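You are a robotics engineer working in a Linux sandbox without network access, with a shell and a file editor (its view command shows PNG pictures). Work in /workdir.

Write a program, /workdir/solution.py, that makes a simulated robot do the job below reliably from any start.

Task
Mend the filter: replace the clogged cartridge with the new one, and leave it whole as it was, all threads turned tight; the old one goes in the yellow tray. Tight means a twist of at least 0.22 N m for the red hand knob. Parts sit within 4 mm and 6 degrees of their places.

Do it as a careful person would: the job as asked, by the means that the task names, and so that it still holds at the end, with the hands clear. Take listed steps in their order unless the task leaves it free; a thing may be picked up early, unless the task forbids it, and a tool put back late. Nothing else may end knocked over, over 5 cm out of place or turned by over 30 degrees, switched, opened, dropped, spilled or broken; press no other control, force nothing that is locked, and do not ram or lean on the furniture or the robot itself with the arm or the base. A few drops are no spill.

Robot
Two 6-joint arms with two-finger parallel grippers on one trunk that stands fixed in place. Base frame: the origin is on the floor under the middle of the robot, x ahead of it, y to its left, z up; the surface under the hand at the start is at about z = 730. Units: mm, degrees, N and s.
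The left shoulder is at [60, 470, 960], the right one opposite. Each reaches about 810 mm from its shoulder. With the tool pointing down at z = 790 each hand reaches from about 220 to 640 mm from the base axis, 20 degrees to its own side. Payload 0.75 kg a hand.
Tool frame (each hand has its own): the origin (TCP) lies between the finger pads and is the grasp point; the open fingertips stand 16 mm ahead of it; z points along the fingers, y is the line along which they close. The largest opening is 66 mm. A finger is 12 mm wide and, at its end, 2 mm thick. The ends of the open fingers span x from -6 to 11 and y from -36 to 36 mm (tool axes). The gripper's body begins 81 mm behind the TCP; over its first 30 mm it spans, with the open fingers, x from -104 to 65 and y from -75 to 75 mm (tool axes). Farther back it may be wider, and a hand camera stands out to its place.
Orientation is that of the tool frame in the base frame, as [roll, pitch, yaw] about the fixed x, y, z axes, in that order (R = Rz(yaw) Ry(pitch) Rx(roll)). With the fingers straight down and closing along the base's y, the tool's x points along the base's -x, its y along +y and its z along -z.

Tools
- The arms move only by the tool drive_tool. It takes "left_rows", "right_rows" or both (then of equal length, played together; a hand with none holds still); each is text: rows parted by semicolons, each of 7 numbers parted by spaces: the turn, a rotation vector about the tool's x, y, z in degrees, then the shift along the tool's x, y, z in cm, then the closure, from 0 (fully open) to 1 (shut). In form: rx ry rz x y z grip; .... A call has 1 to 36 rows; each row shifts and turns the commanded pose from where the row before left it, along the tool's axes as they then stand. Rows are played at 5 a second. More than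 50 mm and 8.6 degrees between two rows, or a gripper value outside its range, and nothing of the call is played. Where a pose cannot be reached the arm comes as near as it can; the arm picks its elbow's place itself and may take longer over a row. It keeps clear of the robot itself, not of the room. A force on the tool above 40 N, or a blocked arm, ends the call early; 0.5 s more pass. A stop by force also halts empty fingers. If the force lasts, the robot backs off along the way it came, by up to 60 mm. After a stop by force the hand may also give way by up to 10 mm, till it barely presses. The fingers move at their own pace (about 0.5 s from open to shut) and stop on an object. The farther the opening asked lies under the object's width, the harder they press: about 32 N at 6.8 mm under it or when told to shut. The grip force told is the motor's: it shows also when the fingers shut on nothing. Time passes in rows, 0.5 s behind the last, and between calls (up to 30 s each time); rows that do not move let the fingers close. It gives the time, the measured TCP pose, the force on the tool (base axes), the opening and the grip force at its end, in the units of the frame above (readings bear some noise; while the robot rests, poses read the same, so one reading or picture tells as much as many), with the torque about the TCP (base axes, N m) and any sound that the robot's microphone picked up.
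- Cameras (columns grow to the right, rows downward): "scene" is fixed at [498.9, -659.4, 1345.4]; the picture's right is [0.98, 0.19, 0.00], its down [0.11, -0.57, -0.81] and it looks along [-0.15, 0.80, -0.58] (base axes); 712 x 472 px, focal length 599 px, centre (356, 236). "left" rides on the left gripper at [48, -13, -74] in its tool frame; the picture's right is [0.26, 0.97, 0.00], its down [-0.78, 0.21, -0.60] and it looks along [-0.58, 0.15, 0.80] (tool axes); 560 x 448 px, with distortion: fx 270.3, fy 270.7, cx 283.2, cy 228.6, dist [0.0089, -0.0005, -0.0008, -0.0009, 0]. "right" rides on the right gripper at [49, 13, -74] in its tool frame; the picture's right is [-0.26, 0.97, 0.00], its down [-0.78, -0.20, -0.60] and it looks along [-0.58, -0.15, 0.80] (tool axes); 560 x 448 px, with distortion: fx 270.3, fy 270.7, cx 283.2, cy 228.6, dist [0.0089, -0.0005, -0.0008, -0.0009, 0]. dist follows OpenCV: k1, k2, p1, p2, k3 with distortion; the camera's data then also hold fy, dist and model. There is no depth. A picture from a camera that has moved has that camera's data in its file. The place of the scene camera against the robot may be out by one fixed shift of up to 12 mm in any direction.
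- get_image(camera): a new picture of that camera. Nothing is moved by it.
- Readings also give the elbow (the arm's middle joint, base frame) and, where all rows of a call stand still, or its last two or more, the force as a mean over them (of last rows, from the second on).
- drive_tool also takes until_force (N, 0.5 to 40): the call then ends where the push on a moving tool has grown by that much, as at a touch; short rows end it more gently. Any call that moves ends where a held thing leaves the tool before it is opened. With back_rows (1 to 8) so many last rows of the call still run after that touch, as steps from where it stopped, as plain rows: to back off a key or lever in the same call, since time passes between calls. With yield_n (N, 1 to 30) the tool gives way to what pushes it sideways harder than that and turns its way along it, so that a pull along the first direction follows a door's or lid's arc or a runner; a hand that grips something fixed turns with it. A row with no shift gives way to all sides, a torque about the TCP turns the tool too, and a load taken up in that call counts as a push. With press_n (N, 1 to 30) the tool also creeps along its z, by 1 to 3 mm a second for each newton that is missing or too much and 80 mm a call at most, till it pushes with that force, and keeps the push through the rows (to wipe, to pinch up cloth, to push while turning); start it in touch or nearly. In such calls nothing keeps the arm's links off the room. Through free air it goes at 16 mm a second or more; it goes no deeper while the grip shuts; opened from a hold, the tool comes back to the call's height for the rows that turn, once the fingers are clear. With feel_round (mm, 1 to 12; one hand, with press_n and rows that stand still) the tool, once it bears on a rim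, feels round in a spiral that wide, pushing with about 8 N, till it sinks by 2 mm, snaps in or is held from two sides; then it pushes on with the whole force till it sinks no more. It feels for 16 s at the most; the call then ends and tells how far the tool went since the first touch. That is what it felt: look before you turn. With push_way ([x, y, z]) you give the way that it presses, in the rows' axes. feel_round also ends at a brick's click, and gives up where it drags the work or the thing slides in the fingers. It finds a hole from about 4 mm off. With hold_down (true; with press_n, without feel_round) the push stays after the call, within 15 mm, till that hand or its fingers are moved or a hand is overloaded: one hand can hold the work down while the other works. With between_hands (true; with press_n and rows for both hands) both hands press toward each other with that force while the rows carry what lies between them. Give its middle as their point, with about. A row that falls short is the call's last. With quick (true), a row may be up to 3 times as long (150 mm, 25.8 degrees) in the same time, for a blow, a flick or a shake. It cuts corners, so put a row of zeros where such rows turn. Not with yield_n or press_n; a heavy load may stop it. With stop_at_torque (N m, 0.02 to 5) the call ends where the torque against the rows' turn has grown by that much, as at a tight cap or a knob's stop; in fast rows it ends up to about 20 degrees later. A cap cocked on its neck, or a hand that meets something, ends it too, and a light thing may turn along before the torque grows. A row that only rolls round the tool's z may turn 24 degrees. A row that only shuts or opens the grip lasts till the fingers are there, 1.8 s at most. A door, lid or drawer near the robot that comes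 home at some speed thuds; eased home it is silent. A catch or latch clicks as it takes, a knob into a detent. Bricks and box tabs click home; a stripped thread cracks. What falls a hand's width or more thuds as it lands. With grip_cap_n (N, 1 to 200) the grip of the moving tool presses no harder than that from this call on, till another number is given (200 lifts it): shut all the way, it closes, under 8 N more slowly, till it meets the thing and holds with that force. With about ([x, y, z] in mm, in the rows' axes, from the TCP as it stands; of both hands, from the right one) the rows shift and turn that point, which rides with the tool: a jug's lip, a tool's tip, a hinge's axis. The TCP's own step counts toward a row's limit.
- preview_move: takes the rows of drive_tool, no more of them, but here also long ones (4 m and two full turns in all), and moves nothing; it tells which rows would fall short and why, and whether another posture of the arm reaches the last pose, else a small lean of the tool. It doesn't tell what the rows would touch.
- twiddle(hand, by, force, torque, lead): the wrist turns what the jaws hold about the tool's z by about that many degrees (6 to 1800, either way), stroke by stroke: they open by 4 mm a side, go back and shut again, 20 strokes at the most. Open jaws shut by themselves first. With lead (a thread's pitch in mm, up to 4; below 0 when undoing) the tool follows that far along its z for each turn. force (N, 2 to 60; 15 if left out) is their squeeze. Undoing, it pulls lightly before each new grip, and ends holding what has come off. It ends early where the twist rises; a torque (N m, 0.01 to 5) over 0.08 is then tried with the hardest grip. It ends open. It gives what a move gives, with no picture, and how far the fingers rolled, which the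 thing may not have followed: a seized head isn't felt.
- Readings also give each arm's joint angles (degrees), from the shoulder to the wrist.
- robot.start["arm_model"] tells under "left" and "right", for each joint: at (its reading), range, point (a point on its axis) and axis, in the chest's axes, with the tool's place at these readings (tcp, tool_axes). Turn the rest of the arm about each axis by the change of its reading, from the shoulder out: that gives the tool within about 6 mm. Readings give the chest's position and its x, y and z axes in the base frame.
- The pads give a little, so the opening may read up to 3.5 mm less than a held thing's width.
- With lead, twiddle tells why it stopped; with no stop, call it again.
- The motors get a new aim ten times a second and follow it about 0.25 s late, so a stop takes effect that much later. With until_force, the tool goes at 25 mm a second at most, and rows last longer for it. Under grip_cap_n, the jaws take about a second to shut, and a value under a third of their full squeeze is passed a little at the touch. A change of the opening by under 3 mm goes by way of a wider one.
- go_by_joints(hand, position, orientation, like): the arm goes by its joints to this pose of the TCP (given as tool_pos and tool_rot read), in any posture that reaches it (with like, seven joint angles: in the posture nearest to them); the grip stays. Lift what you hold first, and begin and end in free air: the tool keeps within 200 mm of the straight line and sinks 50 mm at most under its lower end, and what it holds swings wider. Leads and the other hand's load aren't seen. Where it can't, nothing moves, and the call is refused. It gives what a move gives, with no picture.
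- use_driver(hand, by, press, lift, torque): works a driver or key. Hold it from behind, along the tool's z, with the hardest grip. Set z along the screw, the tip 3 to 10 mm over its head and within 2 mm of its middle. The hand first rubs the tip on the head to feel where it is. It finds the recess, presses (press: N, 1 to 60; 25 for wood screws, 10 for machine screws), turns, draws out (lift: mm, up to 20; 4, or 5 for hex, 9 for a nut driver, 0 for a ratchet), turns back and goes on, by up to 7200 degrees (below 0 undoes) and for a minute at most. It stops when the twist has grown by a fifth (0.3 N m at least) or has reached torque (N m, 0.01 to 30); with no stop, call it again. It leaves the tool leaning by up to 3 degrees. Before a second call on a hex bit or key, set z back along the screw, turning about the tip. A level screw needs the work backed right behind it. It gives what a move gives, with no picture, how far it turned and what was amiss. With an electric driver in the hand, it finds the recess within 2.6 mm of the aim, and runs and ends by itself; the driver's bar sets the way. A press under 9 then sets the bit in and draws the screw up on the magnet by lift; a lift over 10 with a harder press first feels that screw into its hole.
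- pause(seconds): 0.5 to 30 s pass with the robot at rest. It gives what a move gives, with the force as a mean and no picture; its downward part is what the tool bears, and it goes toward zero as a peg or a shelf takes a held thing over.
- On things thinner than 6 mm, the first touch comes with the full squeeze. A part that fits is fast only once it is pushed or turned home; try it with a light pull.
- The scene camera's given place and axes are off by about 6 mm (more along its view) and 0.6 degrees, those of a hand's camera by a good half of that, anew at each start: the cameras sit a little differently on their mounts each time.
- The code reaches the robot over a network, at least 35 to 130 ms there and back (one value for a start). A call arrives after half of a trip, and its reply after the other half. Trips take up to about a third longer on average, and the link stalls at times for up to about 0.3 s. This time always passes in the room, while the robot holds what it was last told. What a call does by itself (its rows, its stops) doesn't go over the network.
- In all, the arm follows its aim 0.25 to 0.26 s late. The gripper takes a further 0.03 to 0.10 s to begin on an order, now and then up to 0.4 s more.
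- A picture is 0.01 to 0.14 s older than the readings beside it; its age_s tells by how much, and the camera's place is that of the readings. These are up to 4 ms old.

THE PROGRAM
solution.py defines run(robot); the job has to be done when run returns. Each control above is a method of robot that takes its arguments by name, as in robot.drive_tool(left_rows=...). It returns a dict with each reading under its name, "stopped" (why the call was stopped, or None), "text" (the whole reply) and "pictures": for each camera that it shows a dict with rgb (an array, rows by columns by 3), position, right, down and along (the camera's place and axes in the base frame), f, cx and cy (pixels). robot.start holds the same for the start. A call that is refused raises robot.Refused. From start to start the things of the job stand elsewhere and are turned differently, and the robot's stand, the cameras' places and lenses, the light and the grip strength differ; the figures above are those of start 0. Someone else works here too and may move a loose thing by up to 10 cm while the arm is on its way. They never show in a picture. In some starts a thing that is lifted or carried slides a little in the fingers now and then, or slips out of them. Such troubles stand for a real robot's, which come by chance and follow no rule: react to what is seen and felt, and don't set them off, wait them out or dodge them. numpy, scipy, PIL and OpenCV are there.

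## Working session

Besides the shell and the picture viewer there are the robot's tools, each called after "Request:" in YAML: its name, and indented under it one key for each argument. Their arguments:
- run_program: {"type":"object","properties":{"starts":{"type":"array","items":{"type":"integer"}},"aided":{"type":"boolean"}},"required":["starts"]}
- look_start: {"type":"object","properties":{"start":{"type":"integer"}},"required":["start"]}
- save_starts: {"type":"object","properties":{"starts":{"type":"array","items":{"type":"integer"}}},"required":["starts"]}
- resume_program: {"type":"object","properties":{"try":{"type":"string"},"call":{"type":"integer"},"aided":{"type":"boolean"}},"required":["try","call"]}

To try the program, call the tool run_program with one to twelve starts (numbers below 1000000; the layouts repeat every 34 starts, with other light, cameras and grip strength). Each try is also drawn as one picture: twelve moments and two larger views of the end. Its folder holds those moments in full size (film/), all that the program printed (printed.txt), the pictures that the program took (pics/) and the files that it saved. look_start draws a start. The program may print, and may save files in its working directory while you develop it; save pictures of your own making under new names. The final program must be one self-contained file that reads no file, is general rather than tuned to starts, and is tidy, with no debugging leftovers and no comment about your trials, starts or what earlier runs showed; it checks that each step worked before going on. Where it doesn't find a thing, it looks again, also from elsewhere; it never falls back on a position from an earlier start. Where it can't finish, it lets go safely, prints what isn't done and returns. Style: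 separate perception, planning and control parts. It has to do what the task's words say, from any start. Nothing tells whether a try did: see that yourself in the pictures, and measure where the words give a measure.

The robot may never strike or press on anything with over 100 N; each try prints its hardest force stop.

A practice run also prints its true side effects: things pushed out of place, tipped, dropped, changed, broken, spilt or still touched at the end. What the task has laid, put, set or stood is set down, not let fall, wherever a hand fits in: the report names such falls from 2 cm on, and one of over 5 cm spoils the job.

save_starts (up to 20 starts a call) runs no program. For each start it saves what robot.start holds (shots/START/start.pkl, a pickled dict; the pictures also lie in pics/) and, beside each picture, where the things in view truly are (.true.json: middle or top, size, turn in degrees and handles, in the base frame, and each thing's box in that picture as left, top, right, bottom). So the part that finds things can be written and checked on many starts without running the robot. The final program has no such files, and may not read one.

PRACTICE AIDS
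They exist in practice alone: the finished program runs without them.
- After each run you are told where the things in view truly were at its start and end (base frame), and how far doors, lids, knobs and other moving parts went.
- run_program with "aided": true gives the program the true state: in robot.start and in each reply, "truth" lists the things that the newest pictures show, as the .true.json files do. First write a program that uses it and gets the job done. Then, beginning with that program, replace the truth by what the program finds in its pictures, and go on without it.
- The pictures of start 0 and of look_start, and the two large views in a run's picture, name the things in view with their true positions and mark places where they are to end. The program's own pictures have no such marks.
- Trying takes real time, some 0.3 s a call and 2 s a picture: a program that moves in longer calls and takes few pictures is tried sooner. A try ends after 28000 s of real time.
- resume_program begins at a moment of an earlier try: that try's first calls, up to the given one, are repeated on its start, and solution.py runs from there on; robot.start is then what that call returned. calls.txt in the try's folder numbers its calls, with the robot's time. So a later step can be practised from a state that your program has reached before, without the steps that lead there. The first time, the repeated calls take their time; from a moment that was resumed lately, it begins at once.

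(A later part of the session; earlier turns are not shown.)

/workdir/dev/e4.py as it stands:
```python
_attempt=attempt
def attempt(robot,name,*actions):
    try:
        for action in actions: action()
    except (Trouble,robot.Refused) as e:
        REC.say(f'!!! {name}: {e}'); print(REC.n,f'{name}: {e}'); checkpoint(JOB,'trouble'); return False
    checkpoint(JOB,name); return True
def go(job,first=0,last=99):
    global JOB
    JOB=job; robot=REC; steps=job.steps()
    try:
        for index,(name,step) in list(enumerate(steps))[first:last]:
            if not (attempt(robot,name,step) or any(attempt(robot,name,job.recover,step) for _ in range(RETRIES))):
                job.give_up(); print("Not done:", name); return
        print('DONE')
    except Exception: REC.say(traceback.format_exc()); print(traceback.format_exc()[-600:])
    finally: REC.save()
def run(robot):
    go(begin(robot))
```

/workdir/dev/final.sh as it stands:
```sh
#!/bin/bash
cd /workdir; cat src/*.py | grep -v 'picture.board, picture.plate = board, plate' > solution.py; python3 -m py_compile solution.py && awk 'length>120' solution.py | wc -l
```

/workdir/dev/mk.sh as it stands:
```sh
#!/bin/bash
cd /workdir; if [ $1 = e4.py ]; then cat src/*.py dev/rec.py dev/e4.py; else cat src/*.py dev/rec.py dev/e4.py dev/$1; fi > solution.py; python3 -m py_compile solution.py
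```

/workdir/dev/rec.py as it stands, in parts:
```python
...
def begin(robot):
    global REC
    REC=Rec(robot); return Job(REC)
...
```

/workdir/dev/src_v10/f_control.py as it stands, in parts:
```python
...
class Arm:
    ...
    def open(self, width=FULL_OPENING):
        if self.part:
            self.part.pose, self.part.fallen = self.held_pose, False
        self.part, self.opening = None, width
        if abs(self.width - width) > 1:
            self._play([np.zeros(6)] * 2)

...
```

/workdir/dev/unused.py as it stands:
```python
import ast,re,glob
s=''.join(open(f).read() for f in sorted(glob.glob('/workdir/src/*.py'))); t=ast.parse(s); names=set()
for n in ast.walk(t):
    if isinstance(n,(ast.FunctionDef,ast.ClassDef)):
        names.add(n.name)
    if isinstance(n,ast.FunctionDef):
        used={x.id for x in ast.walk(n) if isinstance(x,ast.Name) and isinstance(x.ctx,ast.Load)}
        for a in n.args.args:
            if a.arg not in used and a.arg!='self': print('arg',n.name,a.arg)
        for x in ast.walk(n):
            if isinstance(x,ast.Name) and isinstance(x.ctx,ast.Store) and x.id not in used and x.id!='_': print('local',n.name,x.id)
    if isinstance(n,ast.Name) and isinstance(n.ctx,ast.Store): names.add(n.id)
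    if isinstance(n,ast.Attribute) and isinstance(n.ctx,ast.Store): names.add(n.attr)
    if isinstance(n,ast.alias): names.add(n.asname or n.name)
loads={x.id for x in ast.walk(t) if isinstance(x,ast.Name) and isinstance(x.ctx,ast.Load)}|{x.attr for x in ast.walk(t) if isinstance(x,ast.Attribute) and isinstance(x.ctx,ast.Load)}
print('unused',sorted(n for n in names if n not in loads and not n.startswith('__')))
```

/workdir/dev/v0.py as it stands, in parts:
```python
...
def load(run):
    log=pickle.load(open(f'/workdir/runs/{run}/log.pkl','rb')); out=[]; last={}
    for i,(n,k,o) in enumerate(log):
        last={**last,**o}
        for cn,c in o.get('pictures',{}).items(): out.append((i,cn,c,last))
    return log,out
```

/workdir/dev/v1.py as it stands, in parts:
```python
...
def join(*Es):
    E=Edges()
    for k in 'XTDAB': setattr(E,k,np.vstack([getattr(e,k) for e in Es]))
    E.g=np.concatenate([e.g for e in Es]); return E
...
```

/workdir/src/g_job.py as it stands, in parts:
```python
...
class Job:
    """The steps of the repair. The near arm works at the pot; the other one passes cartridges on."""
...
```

View /workdir/runs/031_start270/film.png

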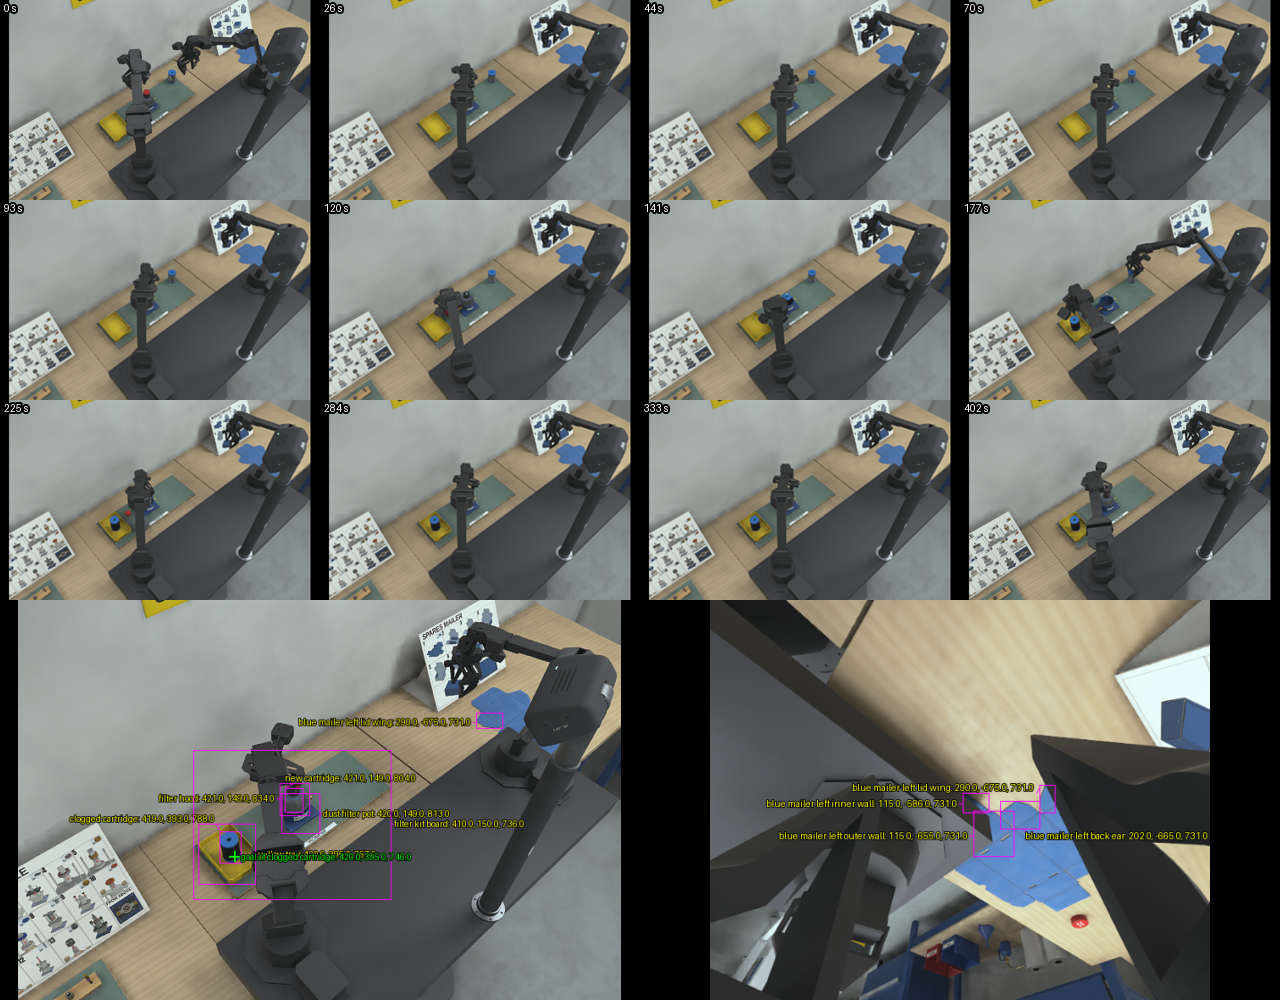

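```bash
cd /workdir && ls start0/pics shots/0/pics 2>/dev/null | head -20; python3 -c "
import json,glob
f=sorted(glob.glob('shots/*/pics/*scene*.true.json'))[0]
d=json.load(open(f))
for t in (d if isinstance(d,list) else d.get('things',d)): print(t)
" | cut -c1-260 | head -14
```

```text
shots/0/pics:
000_left.json
000_left.png
000_left.true.json
000_right.json
000_right.png
000_right.true.json
000_scene.json
000_scene.png
000_scene.true.json

start0/pics:
000_left.json
000_left.png
000_right.json
000_right.png
000_scene.json
000_scene.png
{'name': 'new cartridge', 'centre': [542.0, -230.0, 784.0], 'size': [54.0, 54.0, 85.0], 'yaw': -178.0, 'tilt': 0, 'foot_top_z': [742.0, 827.0], 'box': [444, 390, 502, 472]}
{'name': 'filter hood', 'centre': [470.0, -100.0, 834.0], 'size': [98.0, 98.0, 77.0], 'yaw': -90.0, 'tilt': 0, 'foot_top_z': [796.0, 873.0], 'box': [382, 280, 462, 363]}
{'name': 'red hand knob', 'centre': [470.0, -100.0, 885.0], 'size': [38.0, 36.0, 24.0], 'yaw': -90.0, 'tilt': 0, 'foot_top_z': [873.0, 897.0], 'box': [409, 265, 442, 293]}
{'name': 'clogged cartridge', 'centre': [470.0, -100.0, 804.0], 'size': [54.0, 54.0, 85.0], 'yaw': -90.0, 'tilt': 0, 'foot_top_z': [762.0, 847.0], 'box': [399, 294, 444, 353]}
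{'name': 'yellow tray', 'top': [470.0, 145.0, 746.0], 'size': [110.0, 160.0], 'yaw': -90.0}
{'name': 'yellow tray', 'centre': [470.0, 145.0, 757.0], 'size': [120.0, 170.0, 30.0], 'yaw': -90.0, 'tilt': 0, 'foot_top_z': [742.0, 772.0], 'box': [378, 213, 489, 280]}
{'name': 'dust filter pot', 'centre': [470.0, -100.0, 813.0], 'size': [138.0, 110.0, 142.0], 'yaw': -90.0, 'tilt': 0, 'foot_top_z': [742.0, 884.0], 'box': [369, 311, 462, 404]}
{'name': 'filter kit board', 'centre': [460.0, -100.0, 736.0], 'size': [630.0, 230.0, 12.0], 'yaw': -90.0, 'tilt': 0, 'foot_top_z': [730.0, 742.0], 'box': [288, 221, 499, 472]}
```

```bash
cd /workdir && python3 - <<'E'
import pickle,glob
for d in ['runs/030_start259','runs/031_start270']+sorted(glob.glob('runs/01[4-7]_start*'))[:14]:
    try: slim,looks=pickle.load(open(d+'/log.pkl','rb'))
    except Exception as e: print(d,e); continue
    out=[];last=None
    for L in looks:
        t=L['truth'].get('filter hood')
        if t and t['yaw']!=last: out.append(f"{L['n']}:{t['yaw']:.0f}{'*' if L['part']=='hood' else ''}{'k' if L['part']=='knob' else ''}"); last=t['yaw']
    print(d[5:],' '.join(out))
E
```

```text
030_start259 140:-88
031_start270 140:-117 158:-118
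014_start0 0:-90 134:-100* 208:-92*
014_start2 0:-90 154:-89 244:-83* 246:-82*
014_start21 0:-90 65:-78* 69:-76 144:-69 164:-70 168:-20* 177:-22
014_start27 0:-90 111:-100* 151:-99*
014_start4 0:-90 86:-110* 161:-91* 205:-92
014_start7 0:-90 110:-89 150:-88*
014_start8 0:-90 107:-59
014_start9 0:-90
015_start1 0:-90 99:-107* 159:-96*
015_start10 0:-90 93:-110* 97:-109 134:-118*
015_start12 0:-90 80:-110* 130:-108 142:-88* 183:-89 245:-91
015_start13 0:-90 63:-120* 67:-119 123:-128* 131:-127
015_start16 0:-90 67:-80* 209:-81
015_start28 0:-90 62:-110* 66:-109 122:-118*
```

```bash
cd /workdir && python3 - <<'E'
import pickle,glob,numpy as np
for d in sorted(glob.glob('runs/029_start*'))+sorted(glob.glob('runs/015_start*')):
    slim,looks=pickle.load(open(d+'/log.pkl','rb'))
    out=[];last=None
    for L in looks:
        R=L['parts']['hood']['R']
        if L['part']=='hood': R=L['tool']['R']@L['hold']['R']
        y=round(np.degrees(np.arctan2(R[1,0],R[0,0])))
        if y!=last: out.append(f"{L['n']}:{y}{'*' if L['part']=='hood' else ''}"); last=y
    t=looks[-1]['truth'].get('filter hood')
    print(d[5:],' '.join(out), t and t['yaw']+90)
E
```

```text
029_start238 0:0 66:-9* 126:2* 128:4* None
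029_start239 0:0 96:-19* 154:2* 156:3* None
029_start240 0:0 69:-3* 129:-13* 131:-14* None
029_start242 0:0 96:-20* 150:2* None
029_start245 0:0 102:-2* 107:-3 147:-2* None
029_start246 0:0 114:9* 155:10* 157:9* None
029_start247 0:0 81:-9* 138:1* 147:2 None
029_start248 0:0 107:-23* 149:-31* 151:-32* 157:-33 None
029_start251 0:0 70:-31* 133:-43* None
029_start259 0:0 69:9* 73:8 127:0* 129:-1* None
029_start265 0:0 None
029_start270 0:0 72:-21* 130:-32* 132:-34* None
015_start1 0:0 99:-20* 152:0 159:11* -6.0
015_start10 0:0 93:-21* 134:-32* 136:-33* -28.0
015_start12 0:0 80:-20* 136:0 142:21* -1.0
015_start13 0:0 63:-31* 67:-32 123:-41* 125:-42* -37.0
015_start16 0:0 67:10* 145:9 9.0
015_start28 0:0 62:-21* 122:-33* 124:-35* -28.0
015_start3 0:0 65:-2* 1.0
015_start32 0:0 64:-22* 123:-31* 125:-32* -28.0
015_start33 0:0 66:-11* 126:-24* 128:-25* -19.0
015_start6 0:0 78:-10* 82:-9 134:0* 136:1* 144:2 -4.0
015_start8 0:0 98:9* 141:10* 12.0
015_start9 0:0 76:-7* 141:3* 143:4* -8.0
```

```bash
cd /workdir && dev/final.sh && python3 dev/unused.py; grep -n "board, plate" solution.py; wc -l solution.py
```

```text
0
arg finger_edges eye
unused ['ELBOW', 'SWIVEL', '_', 'force', 'run']
1539:        (tool, pot), (board, plate) = self.camera.locate(picture, prior, pot)
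2056 solution.py
```

Request:
run_program:
  starts: [306,307,310,313,314,315,316,319,327,333,338,339]

```text
start 306: the program ran to its end; ended at 386 s after 207 calls; force stops 0; side effects: none; picture: runs/032_start306/film.png
truly, at the start (base frame, mm): new cartridge middle [542.0, -230.0, 784.0], turned -178.0 degrees; filter hood middle [470.0, -100.0, 834.0], turned -90.0 degrees; red hand knob middle [470.0, -100.0, 885.0], turned -90.0 degrees; clogged cartridge middle [470.0, -100.0, 804.0], turned -90.0 degrees; yellow tray top [470.0, 145.0, 746.0], turned -90.0 degrees; yellow tray middle [470.0, 145.0, 757.0], turned -90.0 degrees; dust filter pot middle [470.0, -100.0, 813.0], turned -90.0 degrees; filter kit board middle [460.0, -100.0, 736.0], turned -90.0 degrees
truly, at the end (base frame, mm): new cartridge middle [472.0, -99.0, 804.0], turned -163.0 degrees; filter hood middle [472.0, -98.0, 834.0], turned -87.0 degrees; red hand knob middle [471.0, -99.0, 885.0], turned 24.0 degrees; clogged cartridge middle [470.0, 142.0, 788.0], turned -59.0 degrees; yellow tray top [470.0, 145.0, 746.0], turned -90.0 degrees; dust filter pot middle [471.0, -99.0, 813.0], turned -90.0 degrees; gold trimming burr middle [385.0, 640.0, 773.0], turned -90.0 degrees; filter kit board middle [460.0, -100.0, 736.0], turned -90.0 degrees; spindle leaflet middle [574.0, 630.0, 863.0], turned -90.0 degrees; yellow tray middle [470.0, 145.0, 757.0], turned -90.0 degrees
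The filter is mended and the old cartridge is in the tray.

start 307: the program ran to its end; ended at 449 s after 225 calls; force stops 0; side effects: none; picture: runs/032_start307/film.png
truly, at the start (base frame, mm): new cartridge middle [643.0, -184.0, 756.0], turned 89.0 degrees; filter hood middle [470.0, -100.0, 834.0], turned -90.0 degrees; red hand knob middle [470.0, -100.0, 885.0], turned -90.0 degrees; clogged cartridge middle [470.0, -100.0, 804.0], turned -90.0 degrees; yellow tray top [470.0, 145.0, 746.0], turned -90.0 degrees; dust filter pot middle [470.0, -100.0, 813.0], turned -90.0 degrees; yellow tray middle [470.0, 145.0, 757.0], turned -90.0 degrees; filter kit board middle [460.0, -100.0, 736.0], turned -90.0 degrees
truly, at the end (base frame, mm): new cartridge middle [472.0, -99.0, 804.0], turned -166.0 degrees; filter hood middle [472.0, -98.0, 834.0], turned -91.0 degrees; red hand knob middle [471.0, -99.0, 885.0], turned -45.0 degrees; clogged cartridge middle [472.0, 142.0, 788.0], turned -59.0 degrees; yellow tray top [470.0, 145.0, 746.0], turned -90.0 degrees; dust filter pot middle [471.0, -99.0, 813.0], turned -90.0 degrees; filter kit board middle [460.0, -100.0, 736.0], turned -90.0 degrees; spindle leaflet middle [574.0, 630.0, 863.0], turned -90.0 degrees; yellow tray middle [470.0, 145.0, 757.0], turned -90.0 degrees
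The filter is mended and the old cartridge is in the tray.

start 310: the program ran to its end; ended at 1291 s after 429 calls; force stops 0; side effects: none; picture: runs/032_start310/film.png
truly, at the start (base frame, mm): new cartridge middle [601.0, -220.0, 756.0], turned 87.0 degrees; filter hood middle [420.0, -50.0, 834.0], turned -90.0 degrees; red hand knob middle [420.0, -50.0, 885.0], turned -90.0 degrees; clogged cartridge middle [420.0, -50.0, 804.0], turned -90.0 degrees; yellow tray top [420.0, 195.0, 746.0], turned -90.0 degrees; dust filter pot middle [420.0, -50.0, 813.0], turned -90.0 degrees; yellow tray middle [420.0, 195.0, 757.0], turned -90.0 degrees; filter kit board middle [410.0, -50.0, 736.0], turned -90.0 degrees
truly, at the end (base frame, mm): new cartridge middle [420.0, -51.0, 804.0], turned -102.0 degrees; filter hood middle [584.0, -148.0, 769.0], turned 25.0 degrees; red hand knob middle [330.0, -267.0, 754.0], turned -11.0 degrees; clogged cartridge middle [420.0, 192.0, 788.0], turned -107.0 degrees; yellow tray top [420.0, 195.0, 746.0], turned -90.0 degrees; dust filter pot middle [420.0, -50.0, 813.0], turned -90.0 degrees; yellow tray middle [420.0, 195.0, 757.0], turned -90.0 degrees; filter kit board middle [410.0, -50.0, 736.0], turned -90.0 degrees
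truly, parts that move: blue mailer left inner wall turns from 90 (shut) to 0 (open) degrees: 0 at the start, 0 to 0 on the way, 0 at the end
take off the hood: the hood does not stand where it was put
fit the hood: the fingers missed the hood
fit the hood: the hood is not to be seen
fit the hood: the hood is not to be seen
fit the hood: the hood is not to be seen
fit the hood: the hood is out of reach
Not done: fit the hood; screw on the knob; clear the hands

start 313: the program ran to its end; ended at 438 s after 229 calls; force stops 0; side effects: none; picture: runs/032_start313/film.png
truly, at the start (base frame, mm): new cartridge middle [598.0, -36.0, 756.0], turned -89.0 degrees; filter hood middle [420.0, 50.0, 834.0], turned -90.0 degrees; red hand knob middle [420.0, 50.0, 885.0], turned -90.0 degrees; clogged cartridge middle [420.0, 50.0, 804.0], turned -90.0 degrees; yellow tray top [420.0, 295.0, 746.0], turned -90.0 degrees; yellow tray middle [420.0, 295.0, 757.0], turned -90.0 degrees; dust filter pot middle [420.0, 50.0, 813.0], turned -90.0 degrees; filter kit board middle [410.0, 50.0, 736.0], turned -90.0 degrees
truly, at the end (base frame, mm): new cartridge middle [420.0, 49.0, 804.0], turned -47.0 degrees; filter hood middle [420.0, 49.0, 834.0], turned -87.0 degrees; red hand knob middle [421.0, 49.0, 885.0], turned 98.0 degrees; clogged cartridge middle [425.0, 293.0, 788.0], turned -67.0 degrees; dust filter pot middle [421.0, 49.0, 813.0], turned -90.0 degrees; yellow tray middle [420.0, 295.0, 757.0], turned -90.0 degrees; filter kit board middle [410.0, 50.0, 736.0], turned -90.0 degrees
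truly, parts that move: blue mailer left inner wall turns from 90 (shut) to 0 (open) degrees: 0 at the start, 0 to 0 on the way, 0 at the end
The filter is mended and the old cartridge is in the tray.

start 314: the program ran to its end; ended at 513 s after 284 calls; force stops 0; side effects: none; picture: runs/032_start314/film.png
truly, at the start (base frame, mm): new cartridge middle [647.0, -208.0, 756.0], turned 90.0 degrees; filter hood middle [470.0, 50.0, 834.0], turned -90.0 degrees; red hand knob middle [470.0, 50.0, 885.0], turned -90.0 degrees; clogged cartridge middle [470.0, 50.0, 804.0], turned -90.0 degrees; yellow tray top [470.0, 295.0, 746.0], turned -90.0 degrees; dust filter pot middle [470.0, 50.0, 813.0], turned -90.0 degrees; filter kit board middle [460.0, 50.0, 736.0], turned -90.0 degrees; yellow tray middle [470.0, 295.0, 757.0], turned -90.0 degrees
truly, at the end (base frame, mm): new cartridge middle [471.0, 48.0, 804.0], turned -86.0 degrees; filter hood middle [472.0, 48.0, 834.0], turned -121.0 degrees; red hand knob middle [471.0, 49.0, 885.0], turned 38.0 degrees; clogged cartridge middle [474.0, 292.0, 788.0], turned -66.0 degrees; yellow tray top [471.0, 295.0, 746.0], turned -90.0 degrees; dust filter pot middle [471.0, 49.0, 813.0], turned -90.0 degrees; filter kit board middle [460.0, 50.0, 736.0], turned -90.0 degrees; pad carton middle [165.0, -580.0, 738.0], turned -86.0 degrees; yellow tray middle [471.0, 295.0, 757.0], turned -90.0 degrees; blue mailer left inner wall middle [165.0, -686.0, 731.0], turned to 0.0 degrees (shut 90.0, open 0.0)
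truly, parts that move: blue mailer left inner wall turns from 90 (shut) to 0 (open) degrees: 0 at the start, 0 to 0 on the way, 0 at the end
stand up the new cartridge: the new cartridge slipped out of the fingers
put the old cartridge in the tray: the old cartridge slipped out of the fingers
The filter is mended and the old cartridge is in the tray.

start 315: the program ran to its end; ended at 463 s after 241 calls; force stops 0; side effects: none; picture: runs/032_start315/film.png
truly, at the start (base frame, mm): new cartridge middle [330.0, -152.0, 784.0], turned -132.0 degrees; filter hood middle [420.0, 0.0, 834.0], turned -90.0 degrees; red hand knob middle [420.0, 0.0, 885.0], turned -90.0 degrees; clogged cartridge middle [420.0, 0.0, 804.0], turned -90.0 degrees; yellow tray top [420.0, 245.0, 746.0], turned -90.0 degrees; dust filter pot middle [420.0, 0.0, 813.0], turned -90.0 degrees; yellow tray middle [420.0, 245.0, 757.0], turned -90.0 degrees; filter kit board middle [410.0, 0.0, 736.0], turned -90.0 degrees
truly, at the end (base frame, mm): new cartridge middle [422.0, 2.0, 804.0], turned -117.0 degrees; filter hood middle [421.0, 1.0, 834.0], turned -90.0 degrees; red hand knob middle [421.0, 2.0, 885.0], turned -174.0 degrees; clogged cartridge middle [419.0, 245.0, 788.0], turned -96.0 degrees; yellow tray top [420.0, 246.0, 746.0], turned -90.0 degrees; dust filter pot middle [421.0, 2.0, 813.0], turned -90.0 degrees; yellow tray middle [420.0, 246.0, 757.0], turned -90.0 degrees; filter kit board middle [410.0, 1.0, 736.0], turned -90.0 degrees; gold trimming burr middle [335.0, 740.0, 773.0], turned -90.0 degrees; spindle leaflet middle [523.0, 730.0, 863.0], turned -90.0 degrees
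The filter is mended and the old cartridge is in the tray.

start 316: the program ran to its end; ended at 398 s after 210 calls; force stops 0; side effects: none; picture: runs/032_start316/film.png
truly, at the start (base frame, mm): new cartridge middle [602.0, -150.0, 756.0], turned 96.0 degrees; filter hood middle [420.0, 100.0, 834.0], turned -90.0 degrees; red hand knob middle [420.0, 100.0, 885.0], turned -90.0 degrees; clogged cartridge middle [420.0, 100.0, 804.0], turned -90.0 degrees; yellow tray top [420.0, 345.0, 746.0], turned -90.0 degrees; dust filter pot middle [420.0, 100.0, 813.0], turned -90.0 degrees; filter kit board middle [410.0, 100.0, 736.0], turned -90.0 degrees; yellow tray middle [420.0, 345.0, 757.0], turned -90.0 degrees
truly, at the end (base frame, mm): new cartridge middle [421.0, 99.0, 804.0], turned 134.0 degrees; filter hood middle [421.0, 98.0, 834.0], turned -118.0 degrees; red hand knob middle [421.0, 99.0, 885.0], turned 47.0 degrees; clogged cartridge middle [421.0, 343.0, 788.0], turned -60.0 degrees; yellow tray top [420.0, 345.0, 746.0], turned -90.0 degrees; dust filter pot middle [421.0, 99.0, 813.0], turned -90.0 degrees; yellow tray middle [420.0, 345.0, 757.0], turned -90.0 degrees; filter kit board middle [410.0, 100.0, 736.0], turned -90.0 degrees
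truly, parts that move: blue mailer left inner wall turns from 90 (shut) to 0 (open) degrees: 0 at the start, 0 to 0 on the way, 0 at the end; blue mailer left lid wing turns from 90 (shut) to 0 (open) degrees: 0 at the start, 0 to 0 on the way, 0 at the end; blue mailer left back ear turns from 90 (shut) to 0 (open) degrees: 0 at the start, 0 to 0 on the way, 0 at the end
The filter is mended and the old cartridge is in the tray.

start 319: the program ran to its end; ended at 413 s after 225 calls; force stops 0; side effects: none; picture: runs/032_start319/film.png
truly, at the start (base frame, mm): new cartridge middle [508.0, -60.0, 784.0], turned -156.0 degrees; filter hood middle [420.0, 100.0, 834.0], turned -90.0 degrees; red hand knob middle [420.0, 100.0, 885.0], turned -90.0 degrees; clogged cartridge middle [420.0, 100.0, 804.0], turned -90.0 degrees; yellow tray top [420.0, 345.0, 746.0], turned -90.0 degrees; dust filter pot middle [420.0, 100.0, 813.0], turned -90.0 degrees; filter kit board middle [410.0, 100.0, 736.0], turned -90.0 degrees; yellow tray middle [420.0, 345.0, 757.0], turned -90.0 degrees
truly, at the end (base frame, mm): new cartridge middle [421.0, 98.0, 804.0], turned -108.0 degrees; filter hood middle [422.0, 99.0, 834.0], turned -127.0 degrees; red hand knob middle [421.0, 99.0, 885.0], turned 49.0 degrees; clogged cartridge middle [421.0, 342.0, 788.0], turned -50.0 degrees; yellow tray top [420.0, 345.0, 746.0], turned -90.0 degrees; dust filter pot middle [421.0, 99.0, 813.0], turned -90.0 degrees; yellow tray middle [420.0, 345.0, 757.0], turned -90.0 degrees; filter kit board middle [410.0, 100.0, 736.0], turned -90.0 degrees; blue mailer left inner wall middle [115.0, -636.0, 731.0], turned to 0.0 degrees (shut 90.0, open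 0.0); blue mailer left lid wing middle [290.0, -725.0, 731.0], turned to 0.0 degrees (shut 90.0, open 0.0); blue mailer left back ear middle [202.0, -715.0, 731.0], turned to 0.0 degrees (shut 90.0, open 0.0); blue mailer left wall top middle [115.0, -670.0, 731.0], turned to 0.0 degrees (shut 90.0, open 0.0)
truly, parts that move: blue mailer left lid wing turns from 90 (shut) to 0 (open) degrees: 0 at the start, 0 to 0 on the way, 0 at the end; blue mailer left back ear turns from 90 (shut) to 0 (open) degrees: 0 at the start, 0 to 0 on the way, 0 at the end; blue mailer left inner wall turns from 90 (shut) to 0 (open) degrees: 0 at the start, 0 to 0 on the way, 0 at the end; blue mailer left wall top turns from 90 (shut) to 0 (open) degrees: 0 at the start, 0 to 0 on the way, 0 at the end
The filter is mended and the old cartridge is in the tray.

start 327: the program ran to its end; ended at 397 s after 212 calls; force stops 0; side effects: none; picture: runs/032_start327/film.png
truly, at the start (base frame, mm): new cartridge middle [542.0, -99.0, 784.0], turned -37.0 degrees; filter hood middle [470.0, 100.0, 834.0], turned -90.0 degrees; red hand knob middle [470.0, 100.0, 885.0], turned -90.0 degrees; clogged cartridge middle [470.0, 100.0, 804.0], turned -90.0 degrees; yellow tray top [470.0, 345.0, 746.0], turned -90.0 degrees; dust filter pot middle [470.0, 100.0, 813.0], turned -90.0 degrees; filter kit board middle [460.0, 100.0, 736.0], turned -90.0 degrees; yellow tray middle [470.0, 345.0, 757.0], turned -90.0 degrees
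truly, at the end (base frame, mm): new cartridge middle [471.0, 98.0, 804.0], turned -8.0 degrees; filter hood middle [472.0, 99.0, 834.0], turned -90.0 degrees; red hand knob middle [471.0, 99.0, 885.0], turned 49.0 degrees; clogged cartridge middle [472.0, 344.0, 788.0], turned -60.0 degrees; yellow tray top [470.0, 345.0, 746.0], turned -90.0 degrees; pad carton middle [165.0, -530.0, 738.0], turned -86.0 degrees; dust filter pot middle [471.0, 99.0, 813.0], turned -90.0 degrees; yellow tray middle [470.0, 345.0, 757.0], turned -90.0 degrees; filter kit board middle [460.0, 100.0, 736.0], turned -90.0 degrees; blue mailer left inner wall middle [165.0, -636.0, 731.0], turned to 0.0 degrees (shut 90.0, open 0.0); blue mailer left wall top middle [165.0, -670.0, 731.0], turned to 0.0 degrees (shut 90.0, open 0.0); blue mailer left back ear middle [252.0, -715.0, 731.0], turned to 0.0 degrees (shut 90.0, open 0.0); blue mailer left outer wall middle [165.0, -705.0, 731.0], turned to -0.0 degrees (shut 90.0, open 0.0)
truly, parts that move: blue mailer left inner wall turns from 90 (shut) to 0 (open) degrees: 0 at the start, 0 to 0 on the way, 0 at the end; blue mailer left wall top turns from 90 (shut) to 0 (open) degrees: 0 at the start, 0 to 0 on the way, 0 at the end; blue mailer left back ear turns from 90 (shut) to 0 (open) degrees: 0 at the start, 0 to 0 on the way, 0 at the end; blue mailer left lid wing turns from 90 (shut) to 0 (open) degrees: 0 at the start, 0 to 0 on the way, 0 at the end; blue mailer left outer wall turns from 90 (shut) to 0 (open) degrees: -0 at the start, -0 to -0 on the way, -0 at the end
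The filter is mended and the old cartridge is in the tray.

start 333: the program ran to its end; ended at 409 s after 212 calls; force stops 0; side effects: none; picture: runs/032_start333/film.png
truly, at the start (base frame, mm): new cartridge middle [497.0, -338.0, 756.0], turned -1.0 degrees; filter hood middle [420.0, 50.0, 834.0], turned -90.0 degrees; red hand knob middle [420.0, 50.0, 885.0], turned -90.0 degrees; clogged cartridge middle [420.0, 50.0, 804.0], turned -90.0 degrees; yellow tray top [420.0, 295.0, 746.0], turned -90.0 degrees; yellow tray middle [420.0, 295.0, 757.0], turned -90.0 degrees; dust filter pot middle [420.0, 50.0, 813.0], turned -90.0 degrees; filter kit board middle [410.0, 50.0, 736.0], turned -90.0 degrees
truly, at the end (base frame, mm): new cartridge middle [421.0, 50.0, 804.0], turned -145.0 degrees; filter hood middle [421.0, 50.0, 834.0], turned -89.0 degrees; red hand knob middle [421.0, 50.0, 885.0], turned 45.0 degrees; clogged cartridge middle [422.0, 293.0, 788.0], turned -79.0 degrees; yellow tray top [420.0, 295.0, 746.0], turned -90.0 degrees; dust filter pot middle [421.0, 50.0, 813.0], turned -90.0 degrees; yellow tray middle [420.0, 295.0, 757.0], turned -90.0 degrees; filter kit board middle [410.0, 50.0, 736.0], turned -90.0 degrees
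truly, parts that move: blue mailer left inner wall turns from 90 (shut) to 0 (open) degrees: 0 at the start, 0 to 0 on the way, 0 at the end
The filter is mended and the old cartridge is in the tray.

start 338: the program ran to its end; ended at 369 s after 199 calls; force stops 0; side effects: none; picture: runs/032_start338/film.png
truly, at the start (base frame, mm): new cartridge middle [485.0, -122.0, 784.0], turned 149.0 degrees; filter hood middle [420.0, 150.0, 834.0], turned -90.0 degrees; red hand knob middle [420.0, 150.0, 885.0], turned -90.0 degrees; clogged cartridge middle [420.0, 150.0, 804.0], turned -90.0 degrees; yellow tray top [420.0, 395.0, 746.0], turned -90.0 degrees; dust filter pot middle [420.0, 150.0, 813.0], turned -90.0 degrees; filter kit board middle [410.0, 150.0, 736.0], turned -90.0 degrees
truly, at the end (base frame, mm): new cartridge middle [421.0, 148.0, 804.0], turned -163.0 degrees; filter hood middle [421.0, 149.0, 834.0], turned -128.0 degrees; red hand knob middle [421.0, 150.0, 885.0], turned 59.0 degrees; clogged cartridge middle [421.0, 392.0, 788.0], turned -50.0 degrees; yellow tray top [420.0, 395.0, 746.0], turned -90.0 degrees; dust filter pot middle [421.0, 150.0, 813.0], turned -90.0 degrees; yellow tray middle [420.0, 395.0, 757.0], turned -90.0 degrees; filter kit board middle [410.0, 150.0, 736.0], turned -90.0 degrees; blue mailer left inner wall middle [115.0, -586.0, 731.0], turned to 0.0 degrees (shut 90.0, open 0.0); blue mailer left lid wing middle [290.0, -675.0, 731.0], turned to 0.0 degrees (shut 90.0, open 0.0); blue mailer left back ear middle [202.0, -665.0, 731.0], turned to 0.0 degrees (shut 90.0, open 0.0); blue mailer left outer wall middle [115.0, -655.0, 731.0], turned to -0.0 degrees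 (shut 90.0, open 0.0)
truly, parts that move: blue mailer left lid wing turns from 90 (shut) to 0 (open) degrees: 0 at the start, 0 to 0 on the way, 0 at the end; blue mailer left back ear turns from 90 (shut) to 0 (open) degrees: 0 at the start, 0 to 0 on the way, 0 at the end; blue mailer left inner wall turns from 90 (shut) to 0 (open) degrees: 0 at the start, 0 to 0 on the way, 0 at the end; blue mailer left outer wall turns from 90 (shut) to 0 (open) degrees: -0 at the start, -0 to -0 on the way, -0 at the end
The filter is mended and the old cartridge is in the tray.

start 339: the program ran to its end; ended at 423 s after 216 calls; force stops 0; side effects: none; picture: runs/032_start339/film.png
truly, at the start (base frame, mm): new cartridge middle [470.0, -54.0, 784.0], turned -153.0 degrees; filter hood middle [420.0, 150.0, 834.0], turned -90.0 degrees; red hand knob middle [420.0, 150.0, 885.0], turned -90.0 degrees; clogged cartridge middle [420.0, 150.0, 804.0], turned -90.0 degrees; yellow tray top [420.0, 395.0, 746.0], turned -90.0 degrees; yellow tray middle [420.0, 395.0, 757.0], turned -90.0 degrees; dust filter pot middle [420.0, 150.0, 813.0], turned -90.0 degrees; filter kit board middle [410.0, 150.0, 736.0], turned -90.0 degrees
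truly, at the end (base frame, mm): new cartridge middle [421.0, 149.0, 804.0], turned -120.0 degrees; filter hood middle [422.0, 149.0, 834.0], turned -79.0 degrees; red hand knob middle [421.0, 149.0, 885.0], turned 54.0 degrees; clogged cartridge middle [423.0, 393.0, 788.0], turned -50.0 degrees; yellow tray top [421.0, 395.0, 746.0], turned -90.0 degrees; dust filter pot middle [421.0, 149.0, 813.0], turned -90.0 degrees; yellow tray middle [421.0, 395.0, 757.0], turned -90.0 degrees; filter kit board middle [410.0, 150.0, 736.0], turned -90.0 degrees; blue mailer left inner wall middle [115.0, -586.0, 731.0], turned to 0.0 degrees (shut 90.0, open 0.0); blue mailer left back ear middle [202.0, -665.0, 731.0], turned to 0.0 degrees (shut 90.0, open 0.0); blue mailer left wall top middle [115.0, -620.0, 731.0], turned to 0.0 degrees (shut 90.0, open 0.0); blue mailer left outer wall middle [115.0, -655.0, 731.0], turned to -0.0 degrees (shut 90.0, open 0.0)
truly, parts that move: blue mailer left inner wall turns from 90 (shut) to 0 (open) degrees: 0 at the start, 0 to 0 on the way, 0 at the end; blue mailer left lid wing turns from 90 (shut) to 0 (open) degrees: 0 at the start, 0 to 0 on the way, 0 at the end; blue mailer left back ear turns from 90 (shut) to 0 (open) degrees: 0 at the start, 0 to 0 on the way, 0 at the end; blue mailer left outer wall turns from 90 (shut) to 0 (open) degrees: -0 at the start, -0 to -0 on the way, -0 at the end; blue mailer left wall top turns from 90 (shut) to 0 (open) degrees: 0 at the start, 0 to 0 on the way, 0 at the end
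The filter is mended and the old cartridge is in the tray.
```

View /workdir/runs/032_start310/film.png

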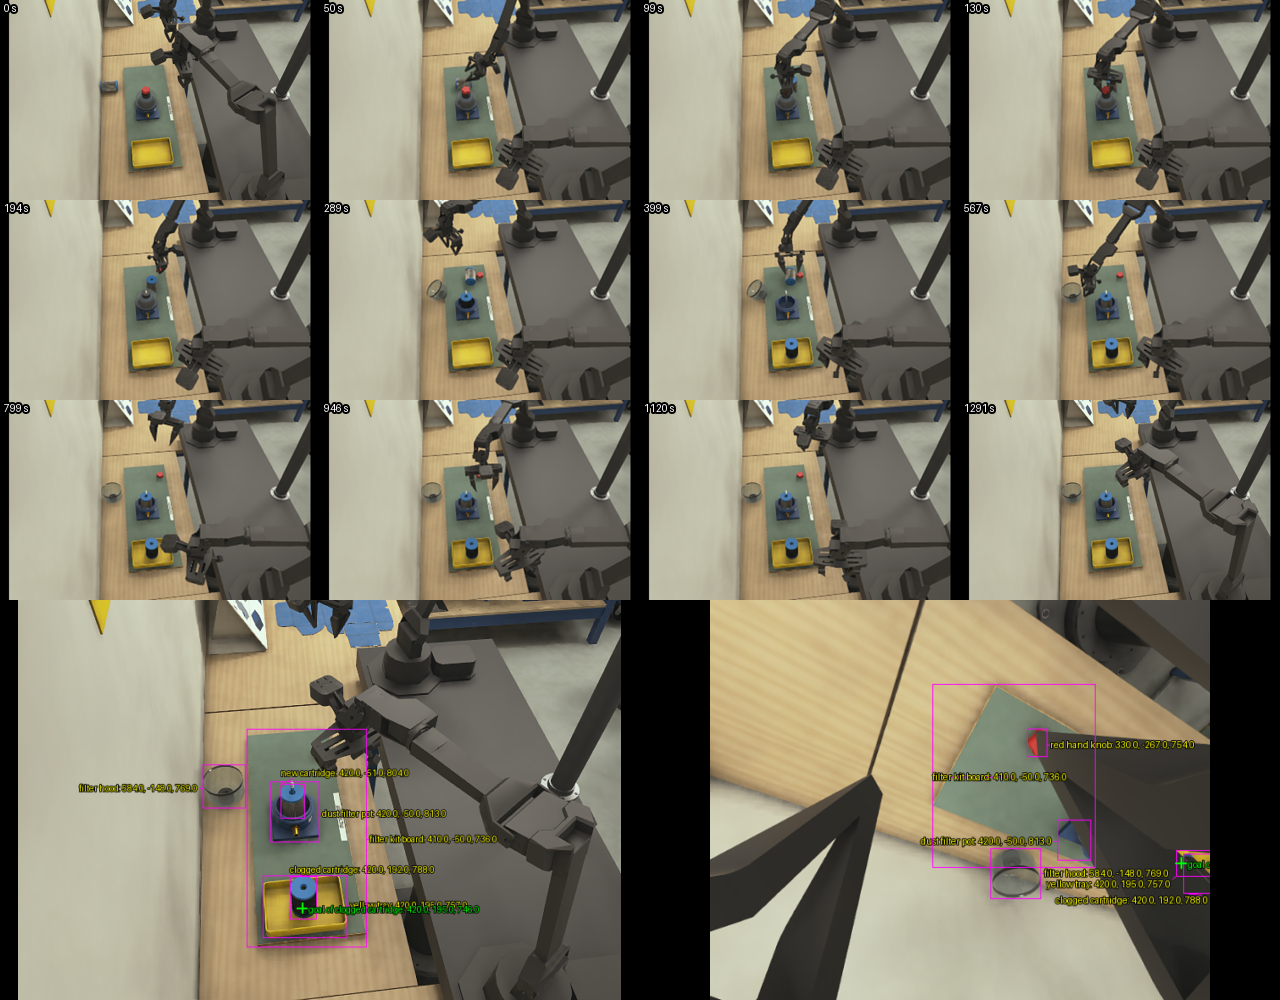

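```bash
cd /workdir; cp solution.py dev/final_032.py; ls runs/032_start310 runs/032_start310/pics | tr '\n' ' ' | sed 's/[0-9]*_[a-z]*\.json//g' | tr -s ' ' | cut -c1-2500; cat dev/v.py; cat dev/mock.py | head -30
```

```text
runs/032_start310: calls.txt film film.png pics printed.txt solution.py runs/032_start310/pics: 000_left.png 000_right.png 000_scene.png 004_right.png 007_right.png 009_right.png 015_right.png 020_right.png 024_right.png 028_right.png 037_right.png 042_right.png 045_right.png 047_right.png 056_right.png 062_right.png 068_right.png 076_right.png 085_right.png 093_right.png 102_right.png 109_right.png 113_right.png 116_right.png 118_right.png 124_right.png 129_right.png 132_right.png 134_right.png 136_right.png 139_right.png 141_right.png 144_right.png 146_right.png 148_right.png 151_right.png 153_right.png 156_right.png 159_right.png 161_right.png 163_right.png 170_right.png 175_right.png 178_left.png 180_left.png 188_left.png 192_left.png 196_right.png 198_right.png 202_right.png 204_right.png 211_right.png 215_right.png 217_right.png 219_right.png 225_right.png 227_right.png 238_right.png 243_right.png 245_right.png 247_right.png 250_right.png 252_right.png 254_right.png 257_right.png 259_right.png 261_right.png 273_right.png 275_right.png 277_right.png 279_right.png 281_right.png 283_right.png 286_right.png 288_right.png 291_left.png 293_left.png 296_left.png 299_right.png 301_right.png 303_right.png 306_right.png 308_right.png 310_right.png 312_right.png 314_right.png 318_left.png 320_left.png 323_right.png 326_left.png 329_left.png 332_left.png 335_right.png 337_right.png 339_right.png 342_right.png 344_right.png 346_right.png 349_left.png 351_left.png 354_left.png 356_left.png 359_right.png 361_right.png 363_right.png 365_right.png 368_right.png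 370_right.png 372_right.png 375_left.png 378_right.png 380_right.png 383_right.png 386_left.png 388_left.png 390_left.png 393_left.png 396_right.png 399_right.png 401_right.png 403_right.png 405_right.png 407_right.png 409_right.png 411_right.png 415_left.png 417_left.png 419_left.png 422_right.png 424_right.png 426_right.png 428_right.png 430_right.png 433_right.png 435_right.png 438_left.png 440_left.png 443_right.png 446_left.png 448_left.png 452_left.png 455_right.png 457_right.png 459_right.png 461_right.png 463_right.png 465_right.png 468_right.png 470_right.png 473_left.png 475_left.png 477_left.png 479_left.png 483_left.png 
import sys; __name__='x'
exec(open('/workdir/dev/vl.py').read())
C={}; ims=[]
for a in sys.argv[3:]:
    r,n,*pl=a.split(':'); C[r]=C.get(r) or looks(r); l=C[r][int(n)]; ims.append(overlay(l,float(sys.argv[2]),bool(pl)))
show(ims,int(sys.argv[1]))
"""planning-only check of the job on all layouts: the arms teleport, vision is the truth"""
exec(open('/workdir/dev/lib.py').read())
import json,time
class R: pass
class Pic: located=True
def _play(self,steps,**o):
    self.joints=self.aim.copy(); self.read=self.kinematics.forward(self.joints)
    self.width=2*self.part.head.radius-1 if self.part else self.opening; self.rows=getattr(self,'rows',0)+len(steps)+3; return True
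Arm._play=_play
JOINT_SAG*=0; JOINT_SLACK*=0
Arm.look=lambda self,data=None: Pic()
def _grip(self,part):
    self.opening=2*part.head.radius-12; self.part=part; self.hold=self.pose.inverse()@part.pose; self.width=2*part.head.radius-1; return True
Arm.grip=_grip
def _find(self,p,part):
    if part.fitted: part.pose=Pose(self.on_stud(part.seat).p,part.pose.R)
    return True
Scene.find=Scene.follow=_find
Job.search=lambda self,part,p: None
Scene.find_tray=lambda self,p: True
Job.unscrew=lambda self,arm: None
Job.comes_free=lambda self,arm: False
Job.run_down=lambda self,arm: None
Scene.find_pot=lambda self,p: True
Scene.find_stud=lambda self,p: self.on_stud(0)
def _st(self,arm):
    self.bring_over_stud(arm); self.thread_on(arm,0*EZ,1,8); arm.roll_to(-STROKE_END); arm.move(aligned(arm.pose,arm.hold,self.scene.on_stud(arm.part.seat))); arm.part.fitted=True
Job.start_thread=_st
OUT=[]
_sd=Job.set_down
```

```bash
cd /workdir && cat > dev/pm.py <<'E'
import sys,cv2,numpy as np,glob
run,cols,scale=sys.argv[1],int(sys.argv[2]),float(sys.argv[3]); ims=[]
for n in sys.argv[4:]:
    f=glob.glob(f'/workdir/runs/{run}/pics/{int(n):03d}_*.png')[0]; im=cv2.resize(cv2.imread(f),None,fx=scale,fy=scale,interpolation=cv2.INTER_AREA)
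    cv2.putText(im,n,(4,18),0,0.6,(0,255,255),2); ims.append(im)
while len(ims)%cols: ims.append(0*ims[0])
cv2.imwrite('/tmp/m.png',np.vstack([np.hstack(ims[i:i+cols]) for i in range(0,len(ims),cols)]))
E
python3 dev/pm.py 032_start310 3 0.75 124 129 132 134 136 139; sed -n 108,128p runs/032_start310/calls.txt | tr '\n' ';'
```

```text
108 239.9 s drive_tool;109 240.0 s get_image;110 246.3 s drive_tool;111 246.3 s get_image;112 253.1 s drive_tool;113 253.1 s get_image;114 262.8 s drive_tool;115 262.8 s get_image;116 268.9 s drive_tool;117 269.0 s get_image;118 274.0 s drive_tool;119 274.0 s get_image;120 281.0 s drive_tool;121 281.0 s get_image;122 288.6 s drive_tool;123 288.6 s get_image;124 298.7 s drive_tool;125 298.7 s get_image;126 304.9 s drive_tool;127 304.9 s get_image;128 308.2 s drive_tool;
```

View /tmp/m.png

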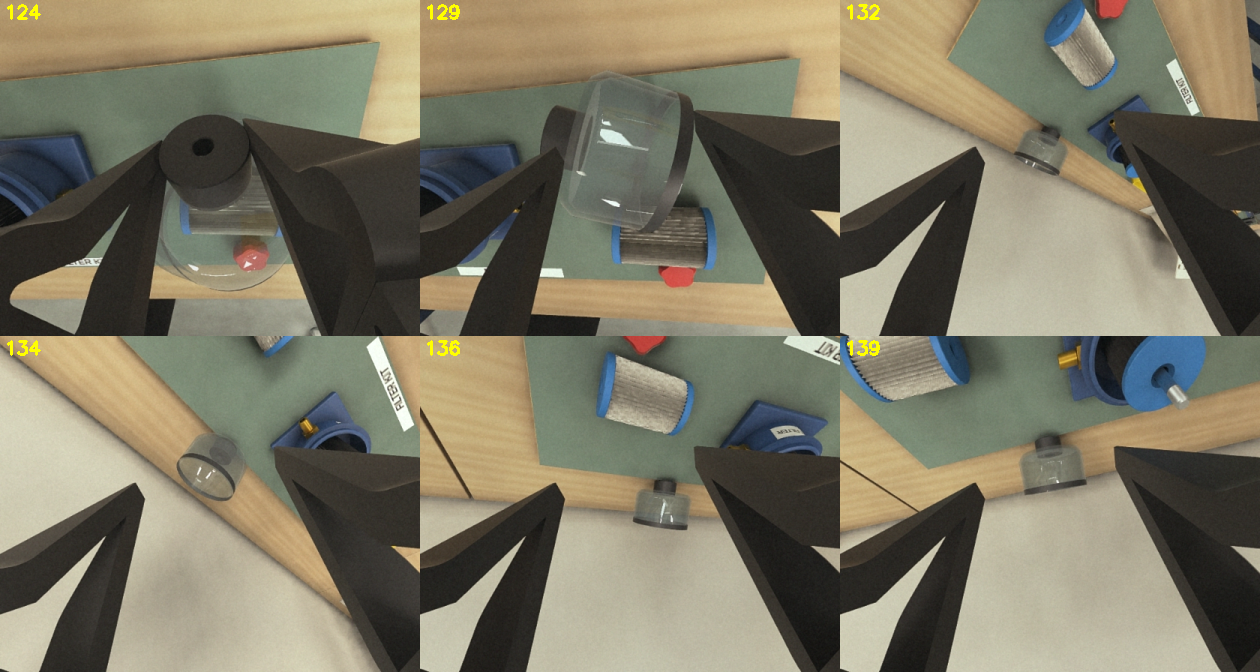

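```bash
cd /workdir && python3 dev/pm.py 032_start310 3 0.75 24 28 109 113 116 118; sed -n 88,107p runs/032_start310/calls.txt | tr '\n' ';'; sed -n 1,30p runs/032_start310/printed.txt; python3 -c "
import json
for n in ('109','113','116','118','124','129'):
    d=json.load(open(f'runs/032_start310/pics/{n}_right.json')); print(n,{k:d[k] for k in d if k in('position','along','t','age_s')})
"
```

```text
88 196.2 s drive_tool;89 198.6 s drive_tool;90 200.6 s drive_tool;91 200.6 s get_image;92 205.0 s drive_tool;93 205.1 s get_image;94 207.3 s drive_tool;95 207.3 s get_image;96 208.7 s drive_tool;97 210.1 s drive_tool;98 213.0 s drive_tool;99 217.8 s drive_tool;100 217.8 s get_image;101 220.0 s drive_tool;102 221.6 s drive_tool;103 222.7 s drive_tool;104 224.7 s drive_tool;105 224.7 s get_image;106 235.2 s drive_tool;107 235.2 s get_image;take off the hood: the hood does not stand where it was put
fit the hood: the fingers missed the hood
fit the hood: the hood is not to be seen
fit the hood: the hood is not to be seen
fit the hood: the hood is not to be seen
fit the hood: the hood is out of reach
Not done: fit the hood; screw on the knob; clear the hands
109 {'position': [382.3, -278.5, 874.8], 'along': [-0.5927, 0.0767, -0.8018], 'age_s': 0.118}
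113 {'position': [381.9, -276.7, 876.3], 'along': [-0.6029, 0.0636, -0.7952], 'age_s': 0.105}
116 {'position': [457.7, -45.8, 985.3], 'along': [-0.4366, -0.0845, -0.8957], 'age_s': 0.114}
118 {'position': [457.0, -50.5, 953.8], 'along': [-0.4352, -0.0758, -0.8971], 'age_s': 0.101}
124 {'position': [515.6, -250.4, 928.1], 'along': [-0.4342, 0.0871, -0.8966], 'age_s': 0.123}
129 {'position': [508.1, -254.1, 935.0], 'along': [-0.3389, 0.1271, -0.9322], 'age_s': 0.122}
```

View /tmp/m.png

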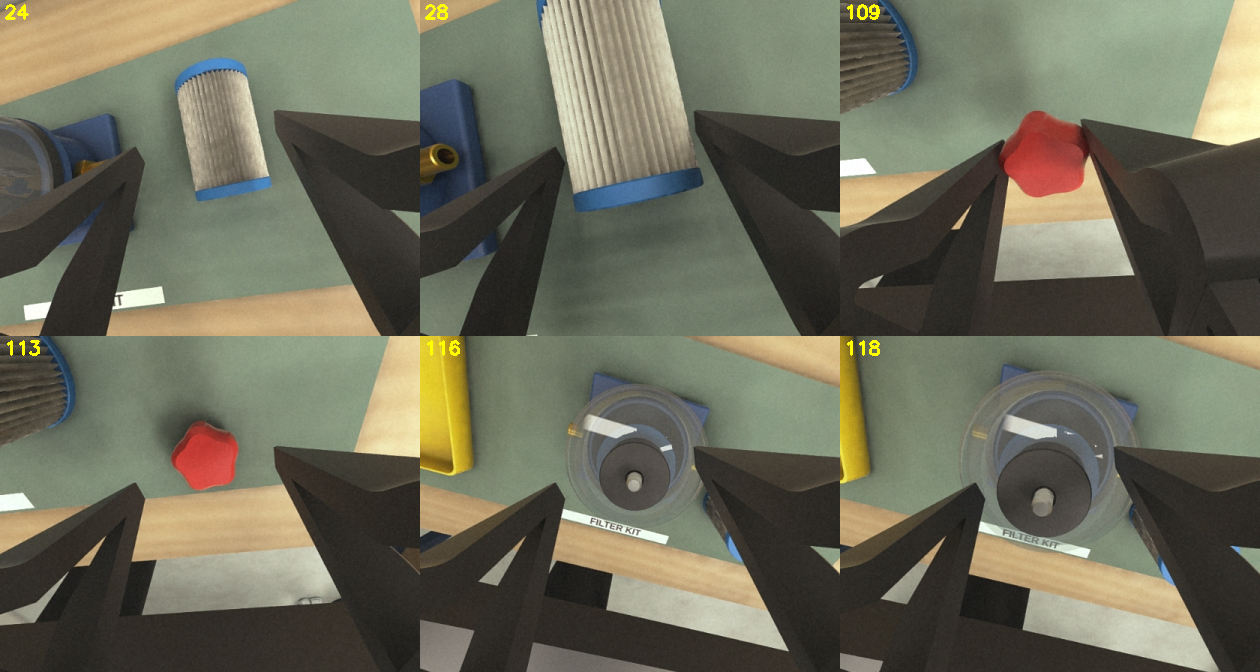

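```bash
cd /workdir && cat > dev/e10.py <<'E'
def run(robot):
    global RETRIES
    RETRIES=0
    Job.give_up=lambda s: None
    go(begin(robot),0,4)
E
dev/mk.sh e10.py
```

```text
(no output)
```

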